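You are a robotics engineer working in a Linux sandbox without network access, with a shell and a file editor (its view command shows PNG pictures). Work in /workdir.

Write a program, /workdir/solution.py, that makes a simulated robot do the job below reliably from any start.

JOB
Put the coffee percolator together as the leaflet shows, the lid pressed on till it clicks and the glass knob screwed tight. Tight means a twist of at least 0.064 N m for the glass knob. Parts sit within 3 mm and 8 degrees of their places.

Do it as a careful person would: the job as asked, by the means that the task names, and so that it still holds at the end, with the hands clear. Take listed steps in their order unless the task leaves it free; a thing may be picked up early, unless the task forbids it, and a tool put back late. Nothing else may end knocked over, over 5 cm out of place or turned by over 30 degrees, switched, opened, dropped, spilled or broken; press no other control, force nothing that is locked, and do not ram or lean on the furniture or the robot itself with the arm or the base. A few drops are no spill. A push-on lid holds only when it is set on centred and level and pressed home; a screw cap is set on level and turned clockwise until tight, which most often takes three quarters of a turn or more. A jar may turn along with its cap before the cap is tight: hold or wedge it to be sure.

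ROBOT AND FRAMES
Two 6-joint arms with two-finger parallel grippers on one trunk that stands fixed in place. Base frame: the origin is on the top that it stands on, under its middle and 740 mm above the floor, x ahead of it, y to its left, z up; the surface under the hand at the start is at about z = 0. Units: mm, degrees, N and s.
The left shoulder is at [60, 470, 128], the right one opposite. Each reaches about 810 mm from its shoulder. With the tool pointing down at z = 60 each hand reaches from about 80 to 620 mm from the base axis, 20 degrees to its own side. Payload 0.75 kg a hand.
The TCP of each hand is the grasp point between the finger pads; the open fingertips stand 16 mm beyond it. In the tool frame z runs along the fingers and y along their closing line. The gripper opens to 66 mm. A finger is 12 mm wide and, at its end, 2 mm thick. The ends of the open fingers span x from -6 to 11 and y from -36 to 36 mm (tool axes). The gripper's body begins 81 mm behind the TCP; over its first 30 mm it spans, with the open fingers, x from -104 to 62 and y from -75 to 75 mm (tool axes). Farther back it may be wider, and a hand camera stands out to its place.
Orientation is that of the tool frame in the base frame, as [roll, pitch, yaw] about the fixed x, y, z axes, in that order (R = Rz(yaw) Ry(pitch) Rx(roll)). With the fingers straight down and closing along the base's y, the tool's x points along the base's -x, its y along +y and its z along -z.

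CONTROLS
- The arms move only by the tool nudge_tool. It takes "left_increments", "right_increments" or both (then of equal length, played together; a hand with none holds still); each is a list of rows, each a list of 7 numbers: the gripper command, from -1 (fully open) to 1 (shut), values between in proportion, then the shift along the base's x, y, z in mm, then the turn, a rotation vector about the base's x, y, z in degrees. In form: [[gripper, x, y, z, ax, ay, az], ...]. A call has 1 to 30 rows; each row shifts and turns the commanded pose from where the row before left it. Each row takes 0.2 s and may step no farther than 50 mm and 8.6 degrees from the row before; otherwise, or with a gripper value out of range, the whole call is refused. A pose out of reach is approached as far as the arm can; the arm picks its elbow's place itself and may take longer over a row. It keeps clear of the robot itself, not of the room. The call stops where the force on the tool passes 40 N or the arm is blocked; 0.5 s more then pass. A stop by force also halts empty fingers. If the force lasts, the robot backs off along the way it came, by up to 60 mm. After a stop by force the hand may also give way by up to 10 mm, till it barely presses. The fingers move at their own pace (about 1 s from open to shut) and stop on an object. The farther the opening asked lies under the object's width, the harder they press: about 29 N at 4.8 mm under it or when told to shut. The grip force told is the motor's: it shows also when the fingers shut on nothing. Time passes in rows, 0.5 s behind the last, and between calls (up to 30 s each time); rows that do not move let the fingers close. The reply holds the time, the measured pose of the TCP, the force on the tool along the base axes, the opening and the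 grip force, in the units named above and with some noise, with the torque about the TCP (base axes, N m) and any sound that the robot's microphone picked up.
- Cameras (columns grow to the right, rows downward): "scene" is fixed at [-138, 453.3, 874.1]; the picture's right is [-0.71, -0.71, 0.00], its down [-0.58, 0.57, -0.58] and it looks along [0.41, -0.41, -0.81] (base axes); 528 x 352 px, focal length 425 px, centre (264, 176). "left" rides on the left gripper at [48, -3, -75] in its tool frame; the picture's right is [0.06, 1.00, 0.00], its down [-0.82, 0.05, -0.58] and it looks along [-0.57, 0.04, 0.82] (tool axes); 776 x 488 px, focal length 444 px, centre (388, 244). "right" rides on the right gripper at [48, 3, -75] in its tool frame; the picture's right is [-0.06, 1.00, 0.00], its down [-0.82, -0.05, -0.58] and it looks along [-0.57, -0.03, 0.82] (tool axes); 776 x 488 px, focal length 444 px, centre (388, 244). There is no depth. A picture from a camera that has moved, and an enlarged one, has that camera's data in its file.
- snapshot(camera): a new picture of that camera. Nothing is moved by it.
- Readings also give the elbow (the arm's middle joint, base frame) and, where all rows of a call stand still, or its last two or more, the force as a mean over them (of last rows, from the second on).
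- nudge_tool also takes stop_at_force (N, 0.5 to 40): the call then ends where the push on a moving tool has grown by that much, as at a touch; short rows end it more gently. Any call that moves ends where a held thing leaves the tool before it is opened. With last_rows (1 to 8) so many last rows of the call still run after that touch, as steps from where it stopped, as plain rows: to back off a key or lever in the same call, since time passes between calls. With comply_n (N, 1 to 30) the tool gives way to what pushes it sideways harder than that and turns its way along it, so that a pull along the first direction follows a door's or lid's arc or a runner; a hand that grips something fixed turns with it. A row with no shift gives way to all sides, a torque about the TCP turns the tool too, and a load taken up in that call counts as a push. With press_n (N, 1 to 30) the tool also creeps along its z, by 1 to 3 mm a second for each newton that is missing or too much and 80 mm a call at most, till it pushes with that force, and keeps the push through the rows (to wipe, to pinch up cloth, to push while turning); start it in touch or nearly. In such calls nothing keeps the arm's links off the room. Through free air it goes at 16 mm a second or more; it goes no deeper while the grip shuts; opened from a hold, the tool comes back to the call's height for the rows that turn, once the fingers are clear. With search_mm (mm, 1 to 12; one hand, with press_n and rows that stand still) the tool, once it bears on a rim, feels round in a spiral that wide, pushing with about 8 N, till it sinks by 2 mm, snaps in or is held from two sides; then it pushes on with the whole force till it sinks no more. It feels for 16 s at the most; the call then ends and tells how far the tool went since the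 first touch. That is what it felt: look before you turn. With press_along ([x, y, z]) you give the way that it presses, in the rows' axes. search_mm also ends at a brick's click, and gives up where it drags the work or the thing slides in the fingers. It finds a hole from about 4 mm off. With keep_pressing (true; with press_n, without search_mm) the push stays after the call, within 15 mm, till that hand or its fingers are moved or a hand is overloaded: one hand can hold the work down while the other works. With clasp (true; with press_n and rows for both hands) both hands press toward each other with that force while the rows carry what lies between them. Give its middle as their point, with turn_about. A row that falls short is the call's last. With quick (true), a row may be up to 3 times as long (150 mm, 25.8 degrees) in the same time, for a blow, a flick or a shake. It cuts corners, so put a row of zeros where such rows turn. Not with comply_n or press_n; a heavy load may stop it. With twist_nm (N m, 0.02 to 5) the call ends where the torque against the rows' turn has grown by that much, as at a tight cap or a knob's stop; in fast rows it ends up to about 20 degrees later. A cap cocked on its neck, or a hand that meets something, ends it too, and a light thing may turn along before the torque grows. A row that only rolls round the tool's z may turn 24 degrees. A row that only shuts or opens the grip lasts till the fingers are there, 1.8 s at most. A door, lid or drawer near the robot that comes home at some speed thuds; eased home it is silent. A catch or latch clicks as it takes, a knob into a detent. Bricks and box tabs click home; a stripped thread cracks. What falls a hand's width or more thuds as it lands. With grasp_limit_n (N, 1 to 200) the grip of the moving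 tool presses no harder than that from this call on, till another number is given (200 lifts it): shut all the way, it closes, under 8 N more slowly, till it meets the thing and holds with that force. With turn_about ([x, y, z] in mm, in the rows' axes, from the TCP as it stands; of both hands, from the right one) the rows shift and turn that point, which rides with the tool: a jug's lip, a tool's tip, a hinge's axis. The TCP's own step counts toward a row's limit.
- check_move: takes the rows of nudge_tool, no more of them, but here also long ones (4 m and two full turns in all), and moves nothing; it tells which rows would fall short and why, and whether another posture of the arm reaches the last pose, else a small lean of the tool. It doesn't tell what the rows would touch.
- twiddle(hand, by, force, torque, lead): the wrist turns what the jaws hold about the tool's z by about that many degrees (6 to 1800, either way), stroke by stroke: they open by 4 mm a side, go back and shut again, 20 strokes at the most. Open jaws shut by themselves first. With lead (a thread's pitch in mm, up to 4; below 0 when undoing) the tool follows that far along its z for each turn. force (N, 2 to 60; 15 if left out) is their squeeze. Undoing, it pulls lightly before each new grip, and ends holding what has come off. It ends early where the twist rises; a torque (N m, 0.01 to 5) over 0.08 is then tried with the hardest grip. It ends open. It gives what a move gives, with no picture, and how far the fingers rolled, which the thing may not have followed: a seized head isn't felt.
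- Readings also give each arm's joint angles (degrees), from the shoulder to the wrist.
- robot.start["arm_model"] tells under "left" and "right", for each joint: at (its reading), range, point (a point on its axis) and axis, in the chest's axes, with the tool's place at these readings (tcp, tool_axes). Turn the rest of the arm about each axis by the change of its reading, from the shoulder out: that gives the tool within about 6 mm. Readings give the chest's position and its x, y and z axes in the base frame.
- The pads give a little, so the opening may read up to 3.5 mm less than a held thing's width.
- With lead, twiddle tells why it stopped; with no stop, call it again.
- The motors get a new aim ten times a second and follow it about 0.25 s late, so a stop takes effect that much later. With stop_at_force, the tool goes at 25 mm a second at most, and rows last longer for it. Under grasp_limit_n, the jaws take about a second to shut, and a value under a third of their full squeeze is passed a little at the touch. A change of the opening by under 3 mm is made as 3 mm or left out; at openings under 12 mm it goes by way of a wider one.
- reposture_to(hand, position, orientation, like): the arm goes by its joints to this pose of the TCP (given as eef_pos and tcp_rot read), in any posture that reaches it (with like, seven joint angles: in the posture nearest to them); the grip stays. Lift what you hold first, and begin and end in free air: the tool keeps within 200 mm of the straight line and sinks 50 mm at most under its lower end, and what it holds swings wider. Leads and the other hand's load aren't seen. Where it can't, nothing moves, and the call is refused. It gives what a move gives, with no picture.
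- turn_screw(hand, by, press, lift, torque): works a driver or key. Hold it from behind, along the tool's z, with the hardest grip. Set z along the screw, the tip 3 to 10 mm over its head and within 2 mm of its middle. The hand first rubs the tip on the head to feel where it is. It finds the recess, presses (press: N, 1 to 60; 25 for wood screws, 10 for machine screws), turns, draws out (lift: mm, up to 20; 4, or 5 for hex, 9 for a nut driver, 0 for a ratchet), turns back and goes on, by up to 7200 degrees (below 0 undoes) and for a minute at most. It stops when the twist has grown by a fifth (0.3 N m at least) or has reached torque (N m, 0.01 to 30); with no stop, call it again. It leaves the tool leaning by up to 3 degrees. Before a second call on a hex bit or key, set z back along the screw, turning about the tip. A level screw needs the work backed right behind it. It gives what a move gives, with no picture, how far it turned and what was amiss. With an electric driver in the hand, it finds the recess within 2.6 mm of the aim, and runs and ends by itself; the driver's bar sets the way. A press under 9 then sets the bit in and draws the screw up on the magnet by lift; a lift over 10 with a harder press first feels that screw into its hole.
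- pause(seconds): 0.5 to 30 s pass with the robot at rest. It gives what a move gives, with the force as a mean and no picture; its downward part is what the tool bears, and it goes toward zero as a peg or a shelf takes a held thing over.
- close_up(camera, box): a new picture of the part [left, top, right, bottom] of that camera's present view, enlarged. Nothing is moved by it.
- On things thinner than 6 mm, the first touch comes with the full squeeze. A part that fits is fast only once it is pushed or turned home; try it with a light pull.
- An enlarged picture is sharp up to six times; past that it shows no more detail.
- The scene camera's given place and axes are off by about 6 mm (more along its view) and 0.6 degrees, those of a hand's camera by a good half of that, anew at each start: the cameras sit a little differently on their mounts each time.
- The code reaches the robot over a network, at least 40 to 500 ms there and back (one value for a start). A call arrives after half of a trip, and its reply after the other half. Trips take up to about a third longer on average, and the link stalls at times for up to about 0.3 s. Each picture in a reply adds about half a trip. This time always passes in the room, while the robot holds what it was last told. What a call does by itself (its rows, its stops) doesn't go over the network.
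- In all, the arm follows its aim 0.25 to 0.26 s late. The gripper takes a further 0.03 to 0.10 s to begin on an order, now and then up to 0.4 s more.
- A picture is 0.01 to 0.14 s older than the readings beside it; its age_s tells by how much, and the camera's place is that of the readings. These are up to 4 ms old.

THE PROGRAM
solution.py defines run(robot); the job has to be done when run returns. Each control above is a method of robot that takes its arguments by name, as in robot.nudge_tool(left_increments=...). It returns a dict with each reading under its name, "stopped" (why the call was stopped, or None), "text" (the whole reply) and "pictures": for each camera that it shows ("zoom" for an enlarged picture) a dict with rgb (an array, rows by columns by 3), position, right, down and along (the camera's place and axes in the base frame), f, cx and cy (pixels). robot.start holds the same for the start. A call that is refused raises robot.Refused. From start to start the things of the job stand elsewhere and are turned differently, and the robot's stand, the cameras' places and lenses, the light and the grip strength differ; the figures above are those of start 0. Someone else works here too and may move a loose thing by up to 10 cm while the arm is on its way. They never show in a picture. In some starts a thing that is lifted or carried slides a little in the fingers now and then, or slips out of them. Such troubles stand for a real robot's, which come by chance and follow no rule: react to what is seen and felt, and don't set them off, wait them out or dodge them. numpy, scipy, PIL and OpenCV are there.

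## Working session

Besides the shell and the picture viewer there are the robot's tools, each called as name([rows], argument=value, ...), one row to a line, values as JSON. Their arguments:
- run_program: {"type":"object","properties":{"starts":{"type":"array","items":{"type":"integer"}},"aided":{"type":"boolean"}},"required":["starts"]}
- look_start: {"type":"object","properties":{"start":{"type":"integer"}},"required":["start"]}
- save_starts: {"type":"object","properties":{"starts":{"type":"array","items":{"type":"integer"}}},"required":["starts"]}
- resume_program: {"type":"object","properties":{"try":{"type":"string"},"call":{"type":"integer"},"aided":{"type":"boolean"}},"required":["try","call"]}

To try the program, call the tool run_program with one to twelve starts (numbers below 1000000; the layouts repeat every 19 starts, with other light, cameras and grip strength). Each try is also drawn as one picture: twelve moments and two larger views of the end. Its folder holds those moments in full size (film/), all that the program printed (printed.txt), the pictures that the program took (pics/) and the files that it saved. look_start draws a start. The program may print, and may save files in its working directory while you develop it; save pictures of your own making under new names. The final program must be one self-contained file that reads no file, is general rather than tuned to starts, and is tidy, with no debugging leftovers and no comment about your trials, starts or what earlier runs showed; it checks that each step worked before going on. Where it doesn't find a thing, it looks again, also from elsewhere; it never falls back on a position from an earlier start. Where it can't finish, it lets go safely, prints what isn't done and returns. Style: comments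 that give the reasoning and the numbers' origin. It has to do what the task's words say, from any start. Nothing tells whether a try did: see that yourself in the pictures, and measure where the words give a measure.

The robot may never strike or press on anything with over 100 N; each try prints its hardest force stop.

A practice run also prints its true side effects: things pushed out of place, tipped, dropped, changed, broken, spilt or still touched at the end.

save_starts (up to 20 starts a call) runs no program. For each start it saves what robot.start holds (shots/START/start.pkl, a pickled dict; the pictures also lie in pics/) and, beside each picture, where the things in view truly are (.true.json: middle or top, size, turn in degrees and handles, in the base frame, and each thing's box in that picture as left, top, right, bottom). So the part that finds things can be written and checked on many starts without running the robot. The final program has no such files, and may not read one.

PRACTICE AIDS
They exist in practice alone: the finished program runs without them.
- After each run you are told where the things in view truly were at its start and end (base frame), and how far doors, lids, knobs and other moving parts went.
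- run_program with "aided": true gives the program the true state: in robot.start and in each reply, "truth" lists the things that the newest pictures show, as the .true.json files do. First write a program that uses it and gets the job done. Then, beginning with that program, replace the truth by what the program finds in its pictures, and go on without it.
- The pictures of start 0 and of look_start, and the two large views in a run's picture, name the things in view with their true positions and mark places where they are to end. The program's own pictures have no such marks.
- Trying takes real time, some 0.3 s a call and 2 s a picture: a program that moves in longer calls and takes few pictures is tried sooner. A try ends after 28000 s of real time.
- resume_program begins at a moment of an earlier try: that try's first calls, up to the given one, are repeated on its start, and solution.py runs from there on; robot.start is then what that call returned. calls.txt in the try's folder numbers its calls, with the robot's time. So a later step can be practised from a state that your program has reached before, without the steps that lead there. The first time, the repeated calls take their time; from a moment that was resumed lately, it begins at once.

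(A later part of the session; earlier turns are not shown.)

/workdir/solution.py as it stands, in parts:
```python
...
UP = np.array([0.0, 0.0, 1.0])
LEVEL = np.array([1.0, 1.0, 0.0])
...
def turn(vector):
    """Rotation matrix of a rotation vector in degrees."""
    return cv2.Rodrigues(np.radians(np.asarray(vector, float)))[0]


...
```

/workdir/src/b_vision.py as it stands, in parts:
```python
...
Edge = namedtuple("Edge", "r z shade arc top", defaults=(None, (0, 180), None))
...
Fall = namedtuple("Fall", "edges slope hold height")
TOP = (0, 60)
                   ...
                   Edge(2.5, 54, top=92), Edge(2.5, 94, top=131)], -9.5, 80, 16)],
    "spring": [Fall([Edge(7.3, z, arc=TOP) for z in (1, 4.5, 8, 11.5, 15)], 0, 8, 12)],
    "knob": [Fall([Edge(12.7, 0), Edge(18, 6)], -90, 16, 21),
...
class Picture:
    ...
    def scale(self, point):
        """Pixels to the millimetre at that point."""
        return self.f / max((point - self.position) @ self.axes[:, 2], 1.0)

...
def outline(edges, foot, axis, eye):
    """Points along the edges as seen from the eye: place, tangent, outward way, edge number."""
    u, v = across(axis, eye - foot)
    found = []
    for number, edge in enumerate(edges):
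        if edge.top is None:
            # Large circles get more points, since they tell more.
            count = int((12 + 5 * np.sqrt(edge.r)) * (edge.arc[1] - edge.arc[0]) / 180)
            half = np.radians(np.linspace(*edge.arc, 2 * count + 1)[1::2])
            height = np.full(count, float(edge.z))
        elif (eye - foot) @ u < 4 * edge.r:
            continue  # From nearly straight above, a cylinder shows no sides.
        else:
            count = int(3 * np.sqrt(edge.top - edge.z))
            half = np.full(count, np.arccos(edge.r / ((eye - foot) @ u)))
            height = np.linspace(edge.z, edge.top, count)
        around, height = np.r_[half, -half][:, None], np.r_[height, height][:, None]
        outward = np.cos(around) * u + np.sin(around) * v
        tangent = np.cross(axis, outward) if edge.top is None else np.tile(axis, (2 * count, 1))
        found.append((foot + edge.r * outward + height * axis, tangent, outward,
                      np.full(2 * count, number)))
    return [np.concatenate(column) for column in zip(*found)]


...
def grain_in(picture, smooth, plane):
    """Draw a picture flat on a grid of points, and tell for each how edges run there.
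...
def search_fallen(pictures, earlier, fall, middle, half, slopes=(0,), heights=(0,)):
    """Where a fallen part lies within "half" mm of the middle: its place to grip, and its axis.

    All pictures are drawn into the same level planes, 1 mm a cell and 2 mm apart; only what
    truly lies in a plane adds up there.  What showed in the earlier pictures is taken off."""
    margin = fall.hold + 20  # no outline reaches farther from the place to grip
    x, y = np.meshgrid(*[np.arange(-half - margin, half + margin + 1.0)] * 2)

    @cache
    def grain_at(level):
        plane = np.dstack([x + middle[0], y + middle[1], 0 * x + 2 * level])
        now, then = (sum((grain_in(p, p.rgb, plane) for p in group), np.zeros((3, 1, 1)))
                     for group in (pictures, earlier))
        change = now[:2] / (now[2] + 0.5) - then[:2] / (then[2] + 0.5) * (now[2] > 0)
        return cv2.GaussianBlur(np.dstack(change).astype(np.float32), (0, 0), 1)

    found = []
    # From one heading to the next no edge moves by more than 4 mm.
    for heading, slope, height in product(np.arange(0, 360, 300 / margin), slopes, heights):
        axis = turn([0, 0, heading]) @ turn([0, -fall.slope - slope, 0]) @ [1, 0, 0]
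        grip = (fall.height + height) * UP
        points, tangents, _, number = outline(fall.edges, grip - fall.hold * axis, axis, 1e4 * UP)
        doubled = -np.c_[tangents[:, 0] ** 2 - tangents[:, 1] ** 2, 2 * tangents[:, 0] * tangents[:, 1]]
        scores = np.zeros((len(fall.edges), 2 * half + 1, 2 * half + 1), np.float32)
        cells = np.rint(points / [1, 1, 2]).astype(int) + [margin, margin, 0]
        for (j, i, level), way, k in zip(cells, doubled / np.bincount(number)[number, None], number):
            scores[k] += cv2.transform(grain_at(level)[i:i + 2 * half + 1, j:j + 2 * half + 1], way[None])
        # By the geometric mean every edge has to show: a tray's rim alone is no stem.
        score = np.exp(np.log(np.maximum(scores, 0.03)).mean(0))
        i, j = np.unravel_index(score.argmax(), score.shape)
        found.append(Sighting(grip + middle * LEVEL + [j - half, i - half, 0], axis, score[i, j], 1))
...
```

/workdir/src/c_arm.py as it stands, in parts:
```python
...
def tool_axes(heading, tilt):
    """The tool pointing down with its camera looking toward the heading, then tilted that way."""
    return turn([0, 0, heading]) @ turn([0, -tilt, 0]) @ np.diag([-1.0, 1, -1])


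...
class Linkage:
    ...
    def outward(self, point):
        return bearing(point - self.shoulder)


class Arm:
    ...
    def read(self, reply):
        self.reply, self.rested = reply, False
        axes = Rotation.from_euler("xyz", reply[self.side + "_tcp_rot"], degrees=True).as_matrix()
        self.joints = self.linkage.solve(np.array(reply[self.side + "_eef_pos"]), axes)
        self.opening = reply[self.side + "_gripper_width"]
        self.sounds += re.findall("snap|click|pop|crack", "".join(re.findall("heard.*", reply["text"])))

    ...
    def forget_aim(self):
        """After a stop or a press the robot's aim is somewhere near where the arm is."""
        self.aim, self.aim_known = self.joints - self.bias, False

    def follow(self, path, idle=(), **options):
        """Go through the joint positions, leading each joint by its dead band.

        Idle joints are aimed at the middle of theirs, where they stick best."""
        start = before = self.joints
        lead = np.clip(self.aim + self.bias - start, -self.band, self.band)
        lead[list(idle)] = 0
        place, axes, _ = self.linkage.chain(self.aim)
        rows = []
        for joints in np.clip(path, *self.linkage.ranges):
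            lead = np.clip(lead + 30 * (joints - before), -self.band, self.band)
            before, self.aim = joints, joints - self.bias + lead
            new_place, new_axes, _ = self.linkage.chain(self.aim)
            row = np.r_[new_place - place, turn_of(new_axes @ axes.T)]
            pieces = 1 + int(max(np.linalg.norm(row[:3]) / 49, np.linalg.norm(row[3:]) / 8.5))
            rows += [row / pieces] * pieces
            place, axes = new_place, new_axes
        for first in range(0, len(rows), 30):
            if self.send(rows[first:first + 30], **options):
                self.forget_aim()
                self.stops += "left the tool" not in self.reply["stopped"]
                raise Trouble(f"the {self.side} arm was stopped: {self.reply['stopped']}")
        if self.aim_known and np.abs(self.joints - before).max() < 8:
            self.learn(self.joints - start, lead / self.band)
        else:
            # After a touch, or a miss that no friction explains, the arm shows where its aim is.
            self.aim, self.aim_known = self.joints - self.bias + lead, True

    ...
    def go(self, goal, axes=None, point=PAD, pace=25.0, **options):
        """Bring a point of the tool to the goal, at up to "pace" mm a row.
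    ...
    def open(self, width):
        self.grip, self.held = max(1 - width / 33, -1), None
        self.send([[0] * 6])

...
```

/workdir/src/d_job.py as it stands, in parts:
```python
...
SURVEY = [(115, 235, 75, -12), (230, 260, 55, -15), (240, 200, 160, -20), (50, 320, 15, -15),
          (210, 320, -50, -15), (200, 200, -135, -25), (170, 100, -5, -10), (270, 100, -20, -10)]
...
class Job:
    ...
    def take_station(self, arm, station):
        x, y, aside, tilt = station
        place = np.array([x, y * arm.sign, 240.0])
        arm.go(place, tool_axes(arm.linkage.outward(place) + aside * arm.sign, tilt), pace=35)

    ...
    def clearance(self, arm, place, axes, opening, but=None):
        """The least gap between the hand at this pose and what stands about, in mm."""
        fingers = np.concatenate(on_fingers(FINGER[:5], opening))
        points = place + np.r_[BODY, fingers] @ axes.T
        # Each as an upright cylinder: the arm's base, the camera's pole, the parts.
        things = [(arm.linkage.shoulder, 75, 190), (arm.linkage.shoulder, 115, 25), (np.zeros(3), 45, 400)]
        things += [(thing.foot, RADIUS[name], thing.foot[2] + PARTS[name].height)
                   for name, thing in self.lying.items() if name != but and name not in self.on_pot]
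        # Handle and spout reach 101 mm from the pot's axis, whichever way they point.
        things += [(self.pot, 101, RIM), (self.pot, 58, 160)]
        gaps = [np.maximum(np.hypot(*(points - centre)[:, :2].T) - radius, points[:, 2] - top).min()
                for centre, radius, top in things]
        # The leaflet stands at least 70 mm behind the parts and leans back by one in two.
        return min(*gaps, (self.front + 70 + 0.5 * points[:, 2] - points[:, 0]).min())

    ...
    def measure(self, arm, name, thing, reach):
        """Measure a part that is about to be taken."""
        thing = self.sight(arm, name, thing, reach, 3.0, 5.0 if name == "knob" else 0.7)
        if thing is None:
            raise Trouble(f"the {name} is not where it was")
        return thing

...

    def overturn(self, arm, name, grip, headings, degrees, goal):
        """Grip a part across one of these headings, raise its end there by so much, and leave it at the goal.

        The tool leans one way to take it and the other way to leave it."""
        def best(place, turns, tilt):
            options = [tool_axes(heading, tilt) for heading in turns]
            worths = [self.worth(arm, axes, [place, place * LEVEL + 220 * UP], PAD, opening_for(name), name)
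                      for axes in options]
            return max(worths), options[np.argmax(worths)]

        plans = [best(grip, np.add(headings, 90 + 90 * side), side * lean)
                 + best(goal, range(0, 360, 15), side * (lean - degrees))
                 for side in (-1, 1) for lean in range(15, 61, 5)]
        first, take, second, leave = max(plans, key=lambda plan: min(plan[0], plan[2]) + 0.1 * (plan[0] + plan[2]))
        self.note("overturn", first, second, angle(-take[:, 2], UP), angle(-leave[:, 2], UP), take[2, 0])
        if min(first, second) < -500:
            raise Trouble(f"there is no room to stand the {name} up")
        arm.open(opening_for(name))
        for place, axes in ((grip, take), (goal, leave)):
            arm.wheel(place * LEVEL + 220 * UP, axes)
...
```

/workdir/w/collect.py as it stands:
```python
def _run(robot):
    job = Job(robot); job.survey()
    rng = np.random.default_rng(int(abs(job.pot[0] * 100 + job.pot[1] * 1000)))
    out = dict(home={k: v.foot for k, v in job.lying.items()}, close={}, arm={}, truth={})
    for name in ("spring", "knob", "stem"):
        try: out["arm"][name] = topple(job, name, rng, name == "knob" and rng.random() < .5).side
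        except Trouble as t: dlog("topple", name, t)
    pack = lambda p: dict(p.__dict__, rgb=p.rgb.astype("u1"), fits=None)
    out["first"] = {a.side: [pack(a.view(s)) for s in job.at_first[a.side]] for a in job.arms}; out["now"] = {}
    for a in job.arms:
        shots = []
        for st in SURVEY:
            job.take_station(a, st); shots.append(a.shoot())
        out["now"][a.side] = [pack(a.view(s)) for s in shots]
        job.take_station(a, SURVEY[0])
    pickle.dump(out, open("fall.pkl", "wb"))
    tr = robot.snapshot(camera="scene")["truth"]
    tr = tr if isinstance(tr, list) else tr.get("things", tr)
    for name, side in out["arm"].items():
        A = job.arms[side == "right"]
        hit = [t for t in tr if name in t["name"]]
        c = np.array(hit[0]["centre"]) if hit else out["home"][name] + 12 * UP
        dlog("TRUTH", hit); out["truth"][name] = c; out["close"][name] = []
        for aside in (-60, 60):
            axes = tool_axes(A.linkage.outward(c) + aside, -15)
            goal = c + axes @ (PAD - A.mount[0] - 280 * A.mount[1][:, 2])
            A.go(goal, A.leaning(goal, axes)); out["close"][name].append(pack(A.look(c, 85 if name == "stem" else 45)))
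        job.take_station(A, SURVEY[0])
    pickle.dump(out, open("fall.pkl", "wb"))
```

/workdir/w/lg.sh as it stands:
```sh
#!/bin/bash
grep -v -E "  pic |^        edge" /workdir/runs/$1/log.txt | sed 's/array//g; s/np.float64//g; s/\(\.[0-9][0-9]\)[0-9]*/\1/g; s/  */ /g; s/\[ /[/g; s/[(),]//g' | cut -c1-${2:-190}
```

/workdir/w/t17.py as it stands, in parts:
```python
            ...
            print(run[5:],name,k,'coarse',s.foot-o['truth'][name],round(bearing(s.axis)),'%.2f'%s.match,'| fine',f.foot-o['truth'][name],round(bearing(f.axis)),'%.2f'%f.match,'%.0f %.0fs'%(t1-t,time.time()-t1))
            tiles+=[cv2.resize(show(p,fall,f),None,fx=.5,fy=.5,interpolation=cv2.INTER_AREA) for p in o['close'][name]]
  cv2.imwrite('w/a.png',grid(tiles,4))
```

```bash
cd /workdir; grep -h ">>" runs/02[345]_*/log.txt | sed 's/>> [0-9]*//; s/[0-9.]\+/N/g' | cut -c1-170 | sort | uniq -c | sort -rn | head -20; grep -c "out of reach" runs/02[345]_*/log.txt | grep -v ":0"
```

```text
    307    nudge_tool None head pan, tilt: [-N, N]
     99    pause None head pan, tilt: [-N, N]
     26    nudge_tool None heard: snap
      4    nudge_tool stopped in row N (right hand): the held thing left the tool; the commanded pose is now the measured one stopped in row N (right hand): the held thing left t
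      3    nudge_tool stopped in row N (left hand): the held thing left the tool; the commanded pose is now the measured one stopped in row N (left hand): the held thing left the
      3    nudge_tool None right hand out of reach, approached as far as the arm can: row N (row N: the arm would meet the robot's body; short by N mm and N degrees)
      1    nudge_tool stopped in row N (right hand): the torque grew by the amount asked; the commanded pose is now the measured one stopped in row N (right hand): the torque gre
      1    nudge_tool stopped in row N (right hand): the held thing left the tool; the commanded pose is now the measured one heard: thud | stopped in row N (right hand): the hel
      1    nudge_tool stopped in row N (left hand): the held thing left the tool; the commanded pose is now the measured one head pan, tilt: [-N, N] | stopped in row N (left hand
      1    nudge_tool None head pan, tilt: [-N, N] | heard: snap
runs/023_start22/log.txt:12
runs/024_start31/log.txt:5
runs/025_start39/log.txt:1
runs/025_start45/log.txt:2
```

```bash
cd /workdir; python3 - <<'EOF'
p='src/b_vision.py'; s=open(p).read()
a=s.index('    margin = fall.hold + 20'); b=s.index('    found = []\n    # From one heading')
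s=s[:a]+'''    margin = fall.hold + 20  # no outline reaches farther from the place to grip
    size = 2 * (half + margin) + 1
    # Enlarged pictures are drawn finer at first, or the spring's coils would blur.
    fine = int(np.clip(round(pictures[0].scale(middle) / 1.5), 1, 3))
    x, y = np.meshgrid(*[(np.arange(size * fine) + 0.5) / fine - size / 2] * 2)

    def mean_grain(group, plane):
        total = sum((grain_in(picture, picture.rgb, plane) for picture in group), np.zeros((3, *x.shape)))
        grain = np.dstack(total[:2] / (total[2] + 0.5)).astype(np.float32)
        return cv2.GaussianBlur(cv2.resize(grain, (size, size), interpolation=cv2.INTER_AREA), (0, 0), 1)

    @cache
    def grain_at(level):
        plane = np.dstack([x + middle[0], y + middle[1], 0 * x + 2 * level])
        now, then = mean_grain(pictures, plane), mean_grain(earlier, plane)
        return now * np.clip(1 - (now * then).sum(2) / ((now * now).sum(2) + 1e-6), 0, 1)[..., None]

'''+s[b:]
s=s.replace('''[Fall([Edge(7.3, z, arc=TOP) for z in (1, 4.5, 8, 11.5, 15)], 0, 8, 12)]''','''[Fall([Edge(7.5, 2, top=14), *(Edge(7, z, arc=TOP) for z in (0, 5, 11, 16))], 0, 8, 12)]''')
open(p,'w').write(s)
EOF
python3 w/t17.py '029_*' spring
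```

```text
029_start0 spring 0 coarse [ 123.62 -150.86    0.  ] 0 0.17 | fine [-5.  3. -4.] 86 0.23 2 1s
029_start2 spring 0 coarse [135.07  15.48   0.  ] -92 0.20 | fine [-4.  2. -4.] -167 0.23 1 0s
029_start3 spring 0 coarse [147.62  -6.62   0.  ] 75 0.17 | fine [ 8. -6. -6.] -167 0.24 1 1s
029_start4 spring 0 coarse [133.64  -7.17   0.  ] -6 0.15 | fine [-1.  1. -2.] -146 0.22 1 1s
029_start5 spring 0 coarse [118.57  -3.96   0.  ] 86 0.17 | fine [-1.  0. -6.] -178 0.21 1 1s
029_start6 spring 0 coarse [-131.85  126.24    0.  ] -146 0.06 | fine [ 7.  0. -6.] -146 0.24 2 1s
```

View /workdir/w/a.png

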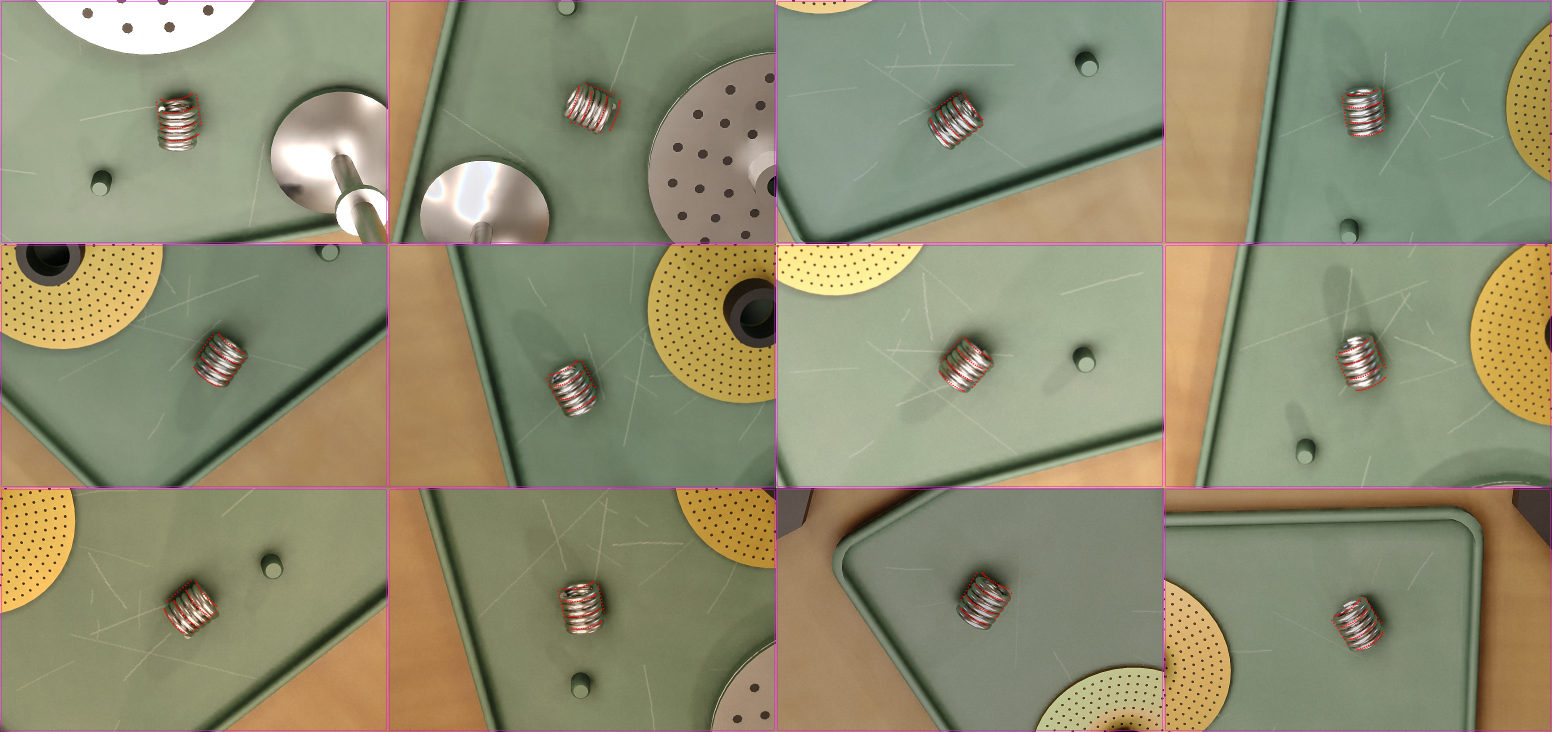

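```bash
cd /workdir; python3 w/t17.py '029_start[02346]' knob
```

```text
029_start0 knob 0 coarse [-0.45  3.09  5.  ] 175 0.08 | fine [-1.  1. -1.] 0 0.15 2 1s
029_start0 knob 1 coarse [4.55 7.09 6.  ] 117 0.13 | fine [-5. 10.  0.] -77 0.20 3 1s
029_start2 knob 0 coarse [-0.12  3.67  0.  ] 8 0.36 | fine [0. 4. 0.] 175 0.39 2 1s
029_start2 knob 1 coarse [-5.12 -5.33  1.  ] 33 0.12 | fine [6. 8. 3.] -143 0.16 2 1s
029_start3 knob 0 coarse [-0.67 -2.05  5.  ] 175 0.12 | fine [-2. -5. -1.] 117 0.14 1 1s
029_start3 knob 1 coarse [-3.67 -4.05  6.  ] -18 0.17 | fine [ 0. -6.  0.] -18 0.17 2 1s
029_start4 knob 0 coarse [-0.57 -0.75  4.  ] 175 0.25 | fine [-2. -9.  0.] 92 0.19 2 1s
029_start4 knob 1 coarse [3.43 9.25 5.  ] 67 0.21 | fine [ 5.  0. -1.] -177 0.10 2 1s
```

View /workdir/w/a.png

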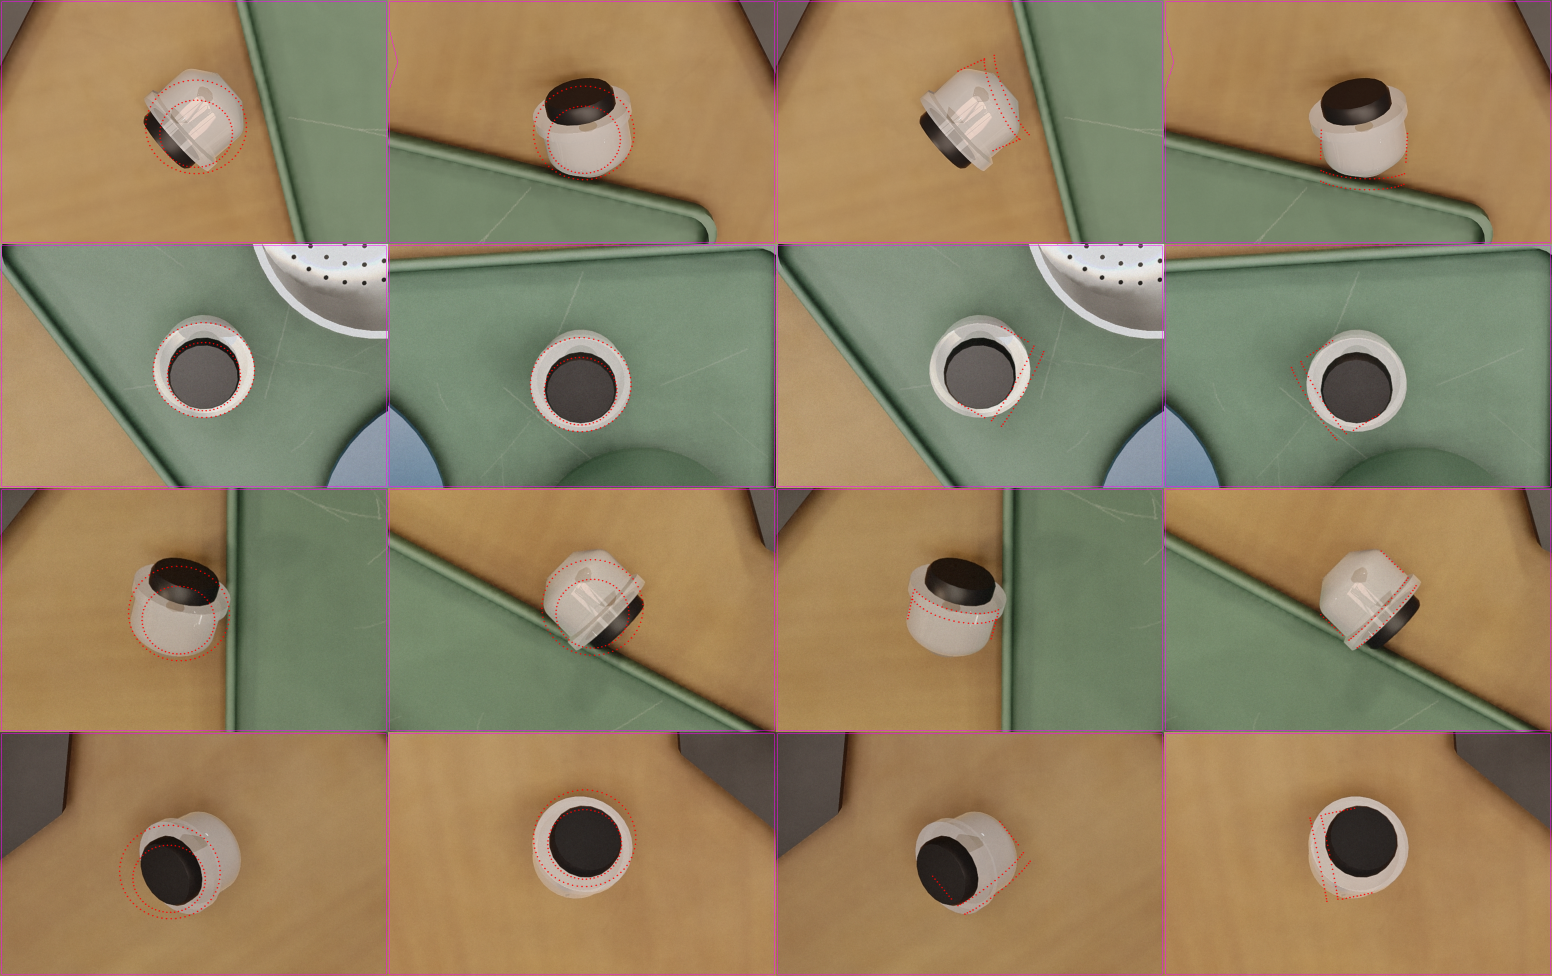

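```bash
cd /workdir; python3 - <<'EOF'
p='src/d_job.py'; s=open(p).read()
s=s.replace("(arm.linkage.shoulder, 115, 25)","(arm.linkage.shoulder, 130, 70)")
open(p,'w').write(s)
p='src/c_arm.py'; s=open(p).read()
s=s.replace('''        if self.aim_known and np.abs(self.joints - before).max() < 8:
''','''        if "out of reach" in self.reply["text"]:
            self.forget_aim()
        elif self.aim_known and np.abs(self.joints - before).max() < 8:
''')
open(p,'w').write(s)
EOF
cat > w/topple.py <<'EOF'

def topple(job, name, rng, twice=False):
    A = job.arms[int(job.lying[name].foot[1] < job.pot[1])]
    c = job.lying[name].foot * LEVEL
    hold, deg, h = dict(spring=(9, 85, 24), knob=(17, 118 if twice else 90, 34 if twice else 27), stem=(70, 90, 52))[name]
    A.open(66)
    A.go(c + 185 * UP, tool_axes(A.linkage.outward(c), -15)); job.lying[name] = job.measure(A, name, job.lying[name], 15)
    c = job.lying[name].foot * LEVEL
    way = turn([0, 0, rng.uniform(90, 270)]) @ [1, 0, 0]
    job.overturn(A, name, job.lying[name].foot + hold * UP, range(0, 360, 30), deg, c + h * UP + way * (30 if name == "stem" else 0), rng.uniform(0, 360) + np.arange(0, 150, 15))
    job.take_station(A, SURVEY[0])
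    return A
EOF
python3 - <<'EOF'
p='/workdir/src/d_job.py'; s=open(p).read()
s=s.replace("def overturn(self, arm, name, grip, headings, degrees, goal):","def overturn(self, arm, name, grip, headings, degrees, goal, around=range(0, 360, 15)):").replace("best(goal, range(0, 360, 15), side","best(goal, around, side")
open(p,'w').write(s)
p='/workdir/w/collect.py'; s=open(p).read()
s=s.replace("for aside in (-60, 60):","for aside in (-100, 0, 100):").replace("85 if name == \"stem\" else 45","95 if name == \"stem\" else 60")
s=s.replace('''rng.random() < .5).side''','''rng.random() < .4).side''')
open(p,'w').write(s)
EOF
w/mk.sh; cat w/topple.py w/collect.py >> solution.py
```

```text
1480 solution.py
```

run_program(starts=[7,27,28,30,32,33,34,35], aided=true)

```text
start 7: the program ran to its end; ended at 632 s after 248 calls; force stops 0; side effects: none; picture: runs/031_start7/film.png
truly, at the start (base frame, mm): percolator pot middle [208.0, -52.0, 68.0], turned -91.0 degrees; pump stem middle [330.0, 152.0, 73.0], turned -89.0 degrees; coffee basket middle [172.0, -238.0, 26.0], turned -90.0 degrees; mesh filter middle [167.0, 174.0, 13.0], turned -18.0 degrees; water spreader middle [278.0, 238.0, 15.0], turned -89.0 degrees; percolator lid middle [320.0, -254.0, 21.0], turned 2.0 degrees; glass knob middle [302.0, -388.0, 16.0], turned -109.0 degrees; pump tray middle [244.0, 200.0, 7.0], turned -89.0 degrees; percolator leaflet middle [530.0, -60.0, 133.0], turned -95.0 degrees; basket tray middle [245.0, -270.0, 6.0], turned -90.0 degrees
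truly, at the end (base frame, mm): percolator pot middle [208.0, -52.0, 68.0], turned -91.0 degrees; pump stem middle [350.0, 150.0, 17.0], turned -156.0 degrees; coffee basket middle [172.0, -238.0, 26.0], turned -90.0 degrees; mesh filter middle [167.0, 174.0, 13.0], turned -18.0 degrees; water spreader middle [278.0, 239.0, 15.0], turned -89.0 degrees; percolator lid middle [320.0, -254.0, 21.0], turned 2.0 degrees; glass knob middle [303.0, -383.0, 16.0], turned 151.0 degrees; basket tray middle [245.0, -270.0, 6.0], turned -90.0 degrees; pump tray middle [244.0, 200.0, 7.0], turned -89.0 degrees

start 27: the program ran to its end; ended at 645 s after 245 calls; force stops 0; side effects: none; picture: runs/031_start27/film.png
truly, at the start (base frame, mm): percolator pot middle [308.0, -41.0, 68.0], turned 50.0 degrees; pump stem middle [387.0, 159.0, 73.0], turned -93.0 degrees; coil spring middle [317.0, 167.0, 13.0], turned -150.0 degrees; coffee basket middle [197.0, -264.0, 26.0], turned -169.0 degrees; mesh filter middle [231.0, 248.0, 13.0], turned -93.0 degrees; water spreader middle [341.0, 249.0, 15.0], turned -93.0 degrees; percolator lid middle [338.0, -277.0, 21.0], turned -86.0 degrees; glass knob middle [261.0, -393.0, 18.0], turned 7.0 degrees; pump tray middle [304.0, 212.0, 7.0], turned -93.0 degrees; basket tray middle [276.0, -281.0, 6.0], turned -86.0 degrees; percolator leaflet middle [568.0, 57.0, 133.0], turned -91.0 degrees
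truly, at the end (base frame, mm): percolator pot middle [308.0, -41.0, 68.0], turned 50.0 degrees; pump stem middle [362.0, 203.0, 29.0], turned 21.0 degrees; coil spring middle [316.0, 169.0, 12.0], turned 115.0 degrees; coffee basket middle [197.0, -264.0, 26.0], turned -169.0 degrees; mesh filter middle [231.0, 248.0, 13.0], turned -93.0 degrees; water spreader middle [341.0, 249.0, 15.0], turned -93.0 degrees; percolator lid middle [338.0, -277.0, 21.0], turned -86.0 degrees; glass knob middle [257.0, -397.0, 16.0], turned -155.0 degrees; basket tray middle [276.0, -281.0, 6.0], turned -86.0 degrees; pump tray middle [304.0, 212.0, 7.0], turned -93.0 degrees

start 28: the program ran to its end; ended at 657 s after 240 calls; force stops 1, the hardest at 44 N; side effects: none; picture: runs/031_start28/film.png
truly, at the start (base frame, mm): percolator pot middle [170.0, 14.0, 68.0], turned -102.0 degrees; pump stem middle [348.0, 209.0, 73.0], turned -86.0 degrees; coil spring middle [300.0, 182.0, 13.0], turned -19.0 degrees; coffee basket middle [169.0, -204.0, 26.0], turned -88.0 degrees; mesh filter middle [192.0, 209.0, 13.0], turned 90.0 degrees; water spreader middle [292.0, 293.0, 15.0], turned -86.0 degrees; percolator lid middle [305.0, -231.0, 21.0], turned -88.0 degrees; glass knob middle [204.0, -306.0, 21.0], turned -61.0 degrees; pump tray middle [260.0, 253.0, 7.0], turned -86.0 degrees; percolator leaflet middle [530.0, 35.0, 133.0], turned -86.0 degrees; basket tray middle [243.0, -233.0, 6.0], turned -88.0 degrees
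truly, at the end (base frame, mm): percolator pot middle [170.0, 14.0, 68.0], turned -102.0 degrees; pump stem middle [338.0, 254.0, 23.0], turned 17.0 degrees; coil spring middle [306.0, 204.0, 12.0], turned -171.0 degrees; coffee basket middle [169.0, -204.0, 26.0], turned -88.0 degrees; mesh filter middle [192.0, 209.0, 13.0], turned 90.0 degrees; water spreader middle [292.0, 293.0, 15.0], turned -86.0 degrees; percolator lid middle [305.0, -231.0, 21.0], turned -88.0 degrees; glass knob middle [201.0, -309.0, 21.0], turned 24.0 degrees; basket tray middle [243.0, -233.0, 6.0], turned -88.0 degrees; pump tray middle [260.0, 252.0, 7.0], turned -86.0 degrees

start 30: the program ran to its end; ended at 555 s after 223 calls; force stops 0; side effects: none; picture: runs/031_start30/film.png
truly, at the start (base frame, mm): percolator pot middle [176.0, -34.0, 68.0], turned -51.0 degrees; pump stem middle [280.0, 140.0, 73.0], turned -90.0 degrees; coil spring middle [148.0, 134.0, 13.0], turned 119.0 degrees; coffee basket middle [122.0, -238.0, 26.0], turned -90.0 degrees; mesh filter middle [120.0, 222.0, 13.0], turned -90.0 degrees; water spreader middle [230.0, 228.0, 15.0], turned -90.0 degrees; percolator lid middle [261.0, -249.0, 21.0], turned -177.0 degrees; glass knob middle [196.0, -387.0, 16.0], turned 126.0 degrees; percolator leaflet middle [457.0, -16.0, 133.0], turned -88.0 degrees; pump tray middle [195.0, 190.0, 7.0], turned -90.0 degrees; basket tray middle [195.0, -270.0, 6.0], turned -90.0 degrees
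truly, at the end (base frame, mm): percolator pot middle [176.0, -34.0, 68.0], turned -51.0 degrees; pump stem middle [282.0, 195.0, 23.0], turned -158.0 degrees; coil spring middle [149.0, 132.0, 12.0], turned -99.0 degrees; coffee basket middle [122.0, -238.0, 26.0], turned -90.0 degrees; mesh filter middle [120.0, 222.0, 13.0], turned -90.0 degrees; water spreader middle [230.0, 228.0, 15.0], turned -90.0 degrees; percolator lid middle [261.0, -249.0, 21.0], turned -177.0 degrees; glass knob middle [196.0, -387.0, 16.0], turned 126.0 degrees; basket tray middle [195.0, -270.0, 6.0], turned -90.0 degrees; pump tray middle [195.0, 190.0, 7.0], turned -90.0 degrees; percolator leaflet middle [457.0, -16.0, 133.0], turned -88.0 degrees

start 32: the program ran to its end; ended at 666 s after 249 calls; force stops 0; side effects: none; picture: runs/031_start32/film.png
truly, at the start (base frame, mm): percolator pot middle [230.0, 22.0, 68.0], turned 26.0 degrees; pump stem middle [330.0, 190.0, 73.0], turned -90.0 degrees; coil spring middle [208.0, 198.0, 13.0], turned -76.0 degrees; coffee basket middle [160.0, -223.0, 26.0], turned 93.0 degrees; mesh filter middle [170.0, 272.0, 13.0], turned -90.0 degrees; water spreader middle [280.0, 278.0, 15.0], turned -90.0 degrees; percolator lid middle [306.0, -226.0, 21.0], turned -103.0 degrees; glass knob middle [283.0, -335.0, 18.0], turned -166.0 degrees; basket tray middle [245.0, -213.0, 6.0], turned -103.0 degrees; percolator leaflet middle [531.0, 76.0, 133.0], turned -86.0 degrees; pump tray middle [245.0, 240.0, 7.0], turned -90.0 degrees
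truly, at the end (base frame, mm): percolator pot middle [230.0, 22.0, 68.0], turned 26.0 degrees; pump stem middle [326.0, 185.0, 17.0], turned -167.0 degrees; coil spring middle [209.0, 197.0, 12.0], turned -27.0 degrees; coffee basket middle [160.0, -223.0, 26.0], turned 93.0 degrees; mesh filter middle [170.0, 272.0, 13.0], turned -90.0 degrees; water spreader middle [280.0, 278.0, 15.0], turned -90.0 degrees; percolator lid middle [306.0, -226.0, 21.0], turned -103.0 degrees; glass knob middle [284.0, -345.0, 17.0], turned -13.0 degrees; basket tray middle [245.0, -213.0, 6.0], turned -103.0 degrees; pump tray middle [245.0, 240.0, 7.0], turned -90.0 degrees

start 33: the program ran to its end; ended at 749 s after 245 calls; force stops 0; side effects: none; picture: runs/031_start33/film.png
truly, at the start (base frame, mm): percolator pot middle [210.0, -47.0, 68.0], turned -23.0 degrees; pump stem middle [283.0, 167.0, 73.0], turned -74.0 degrees; coil spring middle [119.0, 125.0, 13.0], turned -75.0 degrees; coffee basket middle [122.0, -238.0, 26.0], turned -90.0 degrees; mesh filter middle [92.0, 212.0, 13.0], turned 14.0 degrees; water spreader middle [211.0, 238.0, 15.0], turned -74.0 degrees; percolator lid middle [274.0, -252.0, 21.0], turned -10.0 degrees; glass knob middle [145.0, -332.0, 21.0], turned 11.0 degrees; percolator leaflet middle [466.0, -40.0, 133.0], turned -87.0 degrees; pump tray middle [188.0, 192.0, 7.0], turned -74.0 degrees; basket tray middle [195.0, -270.0, 6.0], turned -90.0 degrees
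truly, at the end (base frame, mm): percolator pot middle [210.0, -47.0, 68.0], turned -23.0 degrees; pump stem middle [263.0, 158.0, 17.0], turned 2.0 degrees; coil spring middle [120.0, 133.0, 12.0], turned -100.0 degrees; coffee basket middle [122.0, -238.0, 26.0], turned -90.0 degrees; mesh filter middle [92.0, 212.0, 13.0], turned 14.0 degrees; water spreader middle [211.0, 238.0, 15.0], turned -74.0 degrees; percolator lid middle [274.0, -252.0, 21.0], turned -10.0 degrees; glass knob middle [145.0, -332.0, 21.0], turned 65.0 degrees; basket tray middle [195.0, -270.0, 6.0], turned -90.0 degrees; pump tray middle [188.0, 192.0, 7.0], turned -74.0 degrees; percolator leaflet middle [466.0, -40.0, 133.0], turned -87.0 degrees

start 34: the program ran to its end; ended at 693 s after 256 calls; force stops 0; side effects: none; picture: runs/031_start34/film.png
truly, at the start (base frame, mm): percolator pot middle [281.0, -35.0, 68.0], turned -119.0 degrees; pump stem middle [381.0, 167.0, 73.0], turned -87.0 degrees; coil spring middle [193.0, 176.0, 13.0], turned 15.0 degrees; coffee basket middle [238.0, -237.0, 26.0], turned -91.0 degrees; mesh filter middle [218.0, 241.0, 13.0], turned -87.0 degrees; water spreader middle [327.0, 253.0, 15.0], turned -87.0 degrees; percolator lid middle [372.0, -271.0, 21.0], turned -91.0 degrees; glass knob middle [378.0, -382.0, 18.0], turned -156.0 degrees; percolator leaflet middle [562.0, -78.0, 133.0], turned -89.0 degrees; pump tray middle [294.0, 213.0, 7.0], turned -87.0 degrees; basket tray middle [310.0, -270.0, 6.0], turned -91.0 degrees
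truly, at the end (base frame, mm): percolator pot middle [281.0, -35.0, 68.0], turned -119.0 degrees; pump stem middle [349.0, 157.0, 21.0], turned 1.0 degrees; coil spring middle [192.0, 176.0, 12.0], turned -45.0 degrees; coffee basket middle [238.0, -237.0, 26.0], turned -91.0 degrees; mesh filter middle [218.0, 241.0, 13.0], turned -87.0 degrees; water spreader middle [327.0, 253.0, 15.0], turned -87.0 degrees; percolator lid middle [373.0, -271.0, 21.0], turned -91.0 degrees; glass knob middle [373.0, -402.0, 16.0], turned -42.0 degrees; pump tray middle [294.0, 213.0, 7.0], turned -87.0 degrees; basket tray middle [311.0, -270.0, 6.0], turned -91.0 degrees

start 35: the program ran to its end; ended at 630 s after 250 calls; force stops 0; side effects: none; picture: runs/031_start35/film.png
truly, at the start (base frame, mm): percolator pot middle [227.0, 14.0, 68.0], turned -151.0 degrees; pump stem middle [326.0, 198.0, 73.0], turned -98.0 degrees; coil spring middle [158.0, 203.0, 13.0], turned -102.0 degrees; coffee basket middle [141.0, -232.0, 26.0], turned 32.0 degrees; mesh filter middle [178.0, 301.0, 13.0], turned -98.0 degrees; water spreader middle [288.0, 292.0, 15.0], turned -98.0 degrees; percolator lid middle [276.0, -214.0, 21.0], turned -91.0 degrees; glass knob middle [199.0, -339.0, 16.0], turned 34.0 degrees; percolator leaflet middle [535.0, 42.0, 133.0], turned -84.0 degrees; basket tray middle [214.0, -213.0, 6.0], turned -91.0 degrees; pump tray middle [248.0, 259.0, 7.0], turned -98.0 degrees
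truly, at the end (base frame, mm): percolator pot middle [227.0, 14.0, 68.0], turned -151.0 degrees; pump stem middle [323.0, 196.0, 17.0], turned -82.0 degrees; coil spring middle [158.0, 204.0, 12.0], turned 93.0 degrees; coffee basket middle [141.0, -232.0, 26.0], turned 32.0 degrees; mesh filter middle [178.0, 301.0, 13.0], turned -98.0 degrees; water spreader middle [288.0, 292.0, 15.0], turned -97.0 degrees; percolator lid middle [276.0, -214.0, 21.0], turned -91.0 degrees; glass knob middle [214.0, -339.0, 17.0], turned -53.0 degrees; basket tray middle [214.0, -213.0, 6.0], turned -91.0 degrees; pump tray middle [248.0, 259.0, 7.0], turned -98.0 degrees
```

```bash
cd /workdir; for s in 7 27 28 30 32 33 34 35; do echo "=== $s"; w/lg.sh 031_start$s 200 | grep -E "TRUTH|>>|topple|!!|overturn|width" | grep -v "head pan" | sed "s/'size.*'yaw'/yaw/; s/'foot_top.*//" | tr '\n' ';' | cut -c1-900; echo; done; sed -i 's/fx=.5,fy=.5/fx=.333,fy=.333/; s/grid(tiles,4)/grid(tiles,6)/' w/t17.py; python3 w/t17.py '031_*' stem
```

```text
=== 7
 overturn 27.14 25.15 40.0 45.0 0.64; width 13.1; width 29.2; overturn 23.76 22.36 55.0 35.0 -0.81; width 34.4; width 58.3; overturn 29.55 32.01 50.0 40.0 -0.76; width 6.5; width 34.6;TRUTH [{'name': 'coil spring' 'centre': [163.0 263.0 12.0] yaw: 103.0 'tilt': 90 ;TRUTH [];TRUTH [{'name': 'pump stem' 'centre': [350.0 150.0 17.0] yaw: -156.0 'tilt': 97 ;

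=== 27
 overturn 18.48 12.24 45.0 40.00 -0.70; width 12.9; width 29.1; overturn 33.77 34.46 50.00 40.0 -0.76; width 33.8; width 57.8; overturn 32.42 27.62 50.0 40.0 0.76; width 6.5; width 34.4;TRUTH [{'name': 'coil spring' 'centre': [316.0 169.0 12.0] yaw: 115.0 'tilt': 90 ;TRUTH [];TRUTH [{'name': 'pump stem' 'centre': [362.0 203.0 29.0] yaw: 21.0 'tilt': 91 ;

=== 28
 overturn -8.00 3.45 50.00 35.0 -0.76; width 13.8; >> 101 nudge_tool stopped in row 4 left hand: the force on the tool passed its limit at 44 N the readings are from after the stop; the commanded pose is now the measured one stopped in row 4 left han;topple spring the left arm was stopped: stopped in row 4 left hand: the force on the tool passed its limit at 44 N the readings are from after the stop; the commanded pose is now the measured one; overturn 28.74 22.29 35.0 55.0 0.57; width 33.3; width 58.2; overturn 30.57 22.43 44.99 45.0 0.70; width 6.6; width 33.6;TRUTH [{'name': 'glass knob' 'centre': [201.0 -309.0 21.0] yaw: 24.0 'tilt': 99 ;TRUTH [{'name': 'pump stem' 'centre': [338.0 254.0 23.0] yaw: 17.0 'tilt': 96 ;

=== 30
 overturn 19.42 19.26 29.99 55.0 0.49; width 13.8; width 28.8; overturn 8.20 -1226.87 40.0 78.0 0.64;topple knob there is no room to stand the knob up; overturn 29.09 24.91 50.0 40.00 -0.76; width 6.4; width 34.4;TRUTH [{'name': 'coil spring' 'centre': [149.0 132.0 12.0] yaw: -99.0 'tilt': 90 ;TRUTH [{'name': 'pump stem' 'centre': [282.0 195.0 23.0] yaw: -158.0 'tilt': 96 ;

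=== 32
 overturn 13.29 16.33 50.0 35.0 -0.76; width 13.3; width 29.2; overturn 18.99 33.19 35.0 55.00 0.57; width 33.3; width 58.1; overturn 31.28 32.43 45.0 45.0 0.70; width 6.5; width 34.3;TRUTH [{'name': 'coil spring' 'centre': [209.0 197.0 12.0] yaw: -27.0 'tilt': 90 ;TRUTH [{'name': 'glass knob' 'centre': [284.0 -345.0 17.0] yaw: -13.0 'tilt': 140 ;TRUTH [{'name': 'pump stem' 'centre': [326.0 185.0 17.0] yaw: -167.0 'tilt': 97 ;

=== 33
 overturn 17.48 32.46 45.0 39.99 -0.70; width 13.9; width 28.8; overturn 6.06 1.07 45.0 45.0 -0.70; width 33.7; width 57.6; overturn 32.45 33.54 55.0 35.0 -0.81; width 6.6; width 33.4;TRUTH [{'name': 'coil spring' 'centre': [120.0 133.0 12.0] yaw: -100.0 'tilt': 90 ;TRUTH [{'name': 'glass knob' 'centre': [145.0 -332.0 21.0] yaw: 65.0 'tilt': 99 ;TRUTH [{'name': 'pump stem' 'centre': [263.0 158.0 17.0] yaw: 2.0 'tilt': 97 ;

=== 34
 overturn 25.70 20.79 29.99 54.99 0.49; width 13.3; width 29.2; overturn 28.54 27.68 45.0 45.0 -0.70; width 33.8; width 58.0; overturn 32.68 32.51 50.0 40.0 -0.76; width 6.5; width 33.5;TRUTH [{'name': 'coil spring' 'centre': [192.0 176.0 12.0] yaw: -45.0 'tilt': 90 ;TRUTH [{'name': 'glass knob' 'centre': [373.0 -402.0 16.0] yaw: -42.0 'tilt': 180 ;TRUTH [{'name': 'pump stem' 'centre': [349.0 157.0 21.0] yaw: 1.0 'tilt': 94 ;

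=== 35
 overturn 33.05 33.67 50.0 35.00 -0.76; width 13.4; width 29.6; overturn 26.72 27.79 35.0 55.0 0.57; width 33.8; width 58.0; overturn 31.25 33.16 45.0 45.0 0.70; width 6.5; width 34.3;TRUTH [{'name': 'coil spring' 'centre': [158.0 204.0 12.0] yaw: 93.0 'tilt': 90 ;TRUTH [{'name': 'glass knob' 'centre': [214.0 -339.0 17.0] yaw: -53.0 'tilt': 140 ;TRUTH [{'name': 'pump stem' 'centre': [323.0 196.0 17.0] yaw: -82.0 'tilt': 97 ;

031_start27 stem 0 coarse [  4.89  13.49 -13.  ] 105 0.24 | fine [  1.  13. -13.] 108 0.24 13 6s
031_start28 stem 0 coarse [-10.17  13.94  -7.  ] 111 0.28 | fine [-12.  14.  -5.] 111 0.25 12 5s
031_start30 stem 0 coarse [-8.25 12.66 -7.  ] 108 0.26 | fine [-8.  9. -1.] 108 0.23 12 5s
031_start32 stem 0 coarse [-6.36 16.02 -1.  ] 87 0.30 | fine [-5. 12. -5.] 90 0.26 10 5s
031_start33 stem 0 coarse [ 2.31 15.7  -1.  ] 90 0.32 | fine [ 3. 15. -7.] 90 0.25 12 4s
031_start34 stem 0 coarse [-5.48 10.21 -5.  ] 90 0.29 | fine [-6.  9. -3.] 93 0.23 11 4s
031_start35 stem 0 coarse [ 3.4   7.14 -1.  ] 54 0.28 | fine [ 6.  5. -5.] 51 0.26 13 6s
031_start7 stem 0 coarse [-5.79 23.24 -1.  ] 114 0.26 | fine [-6. 21. -7.] 120 0.21 13 5s
```

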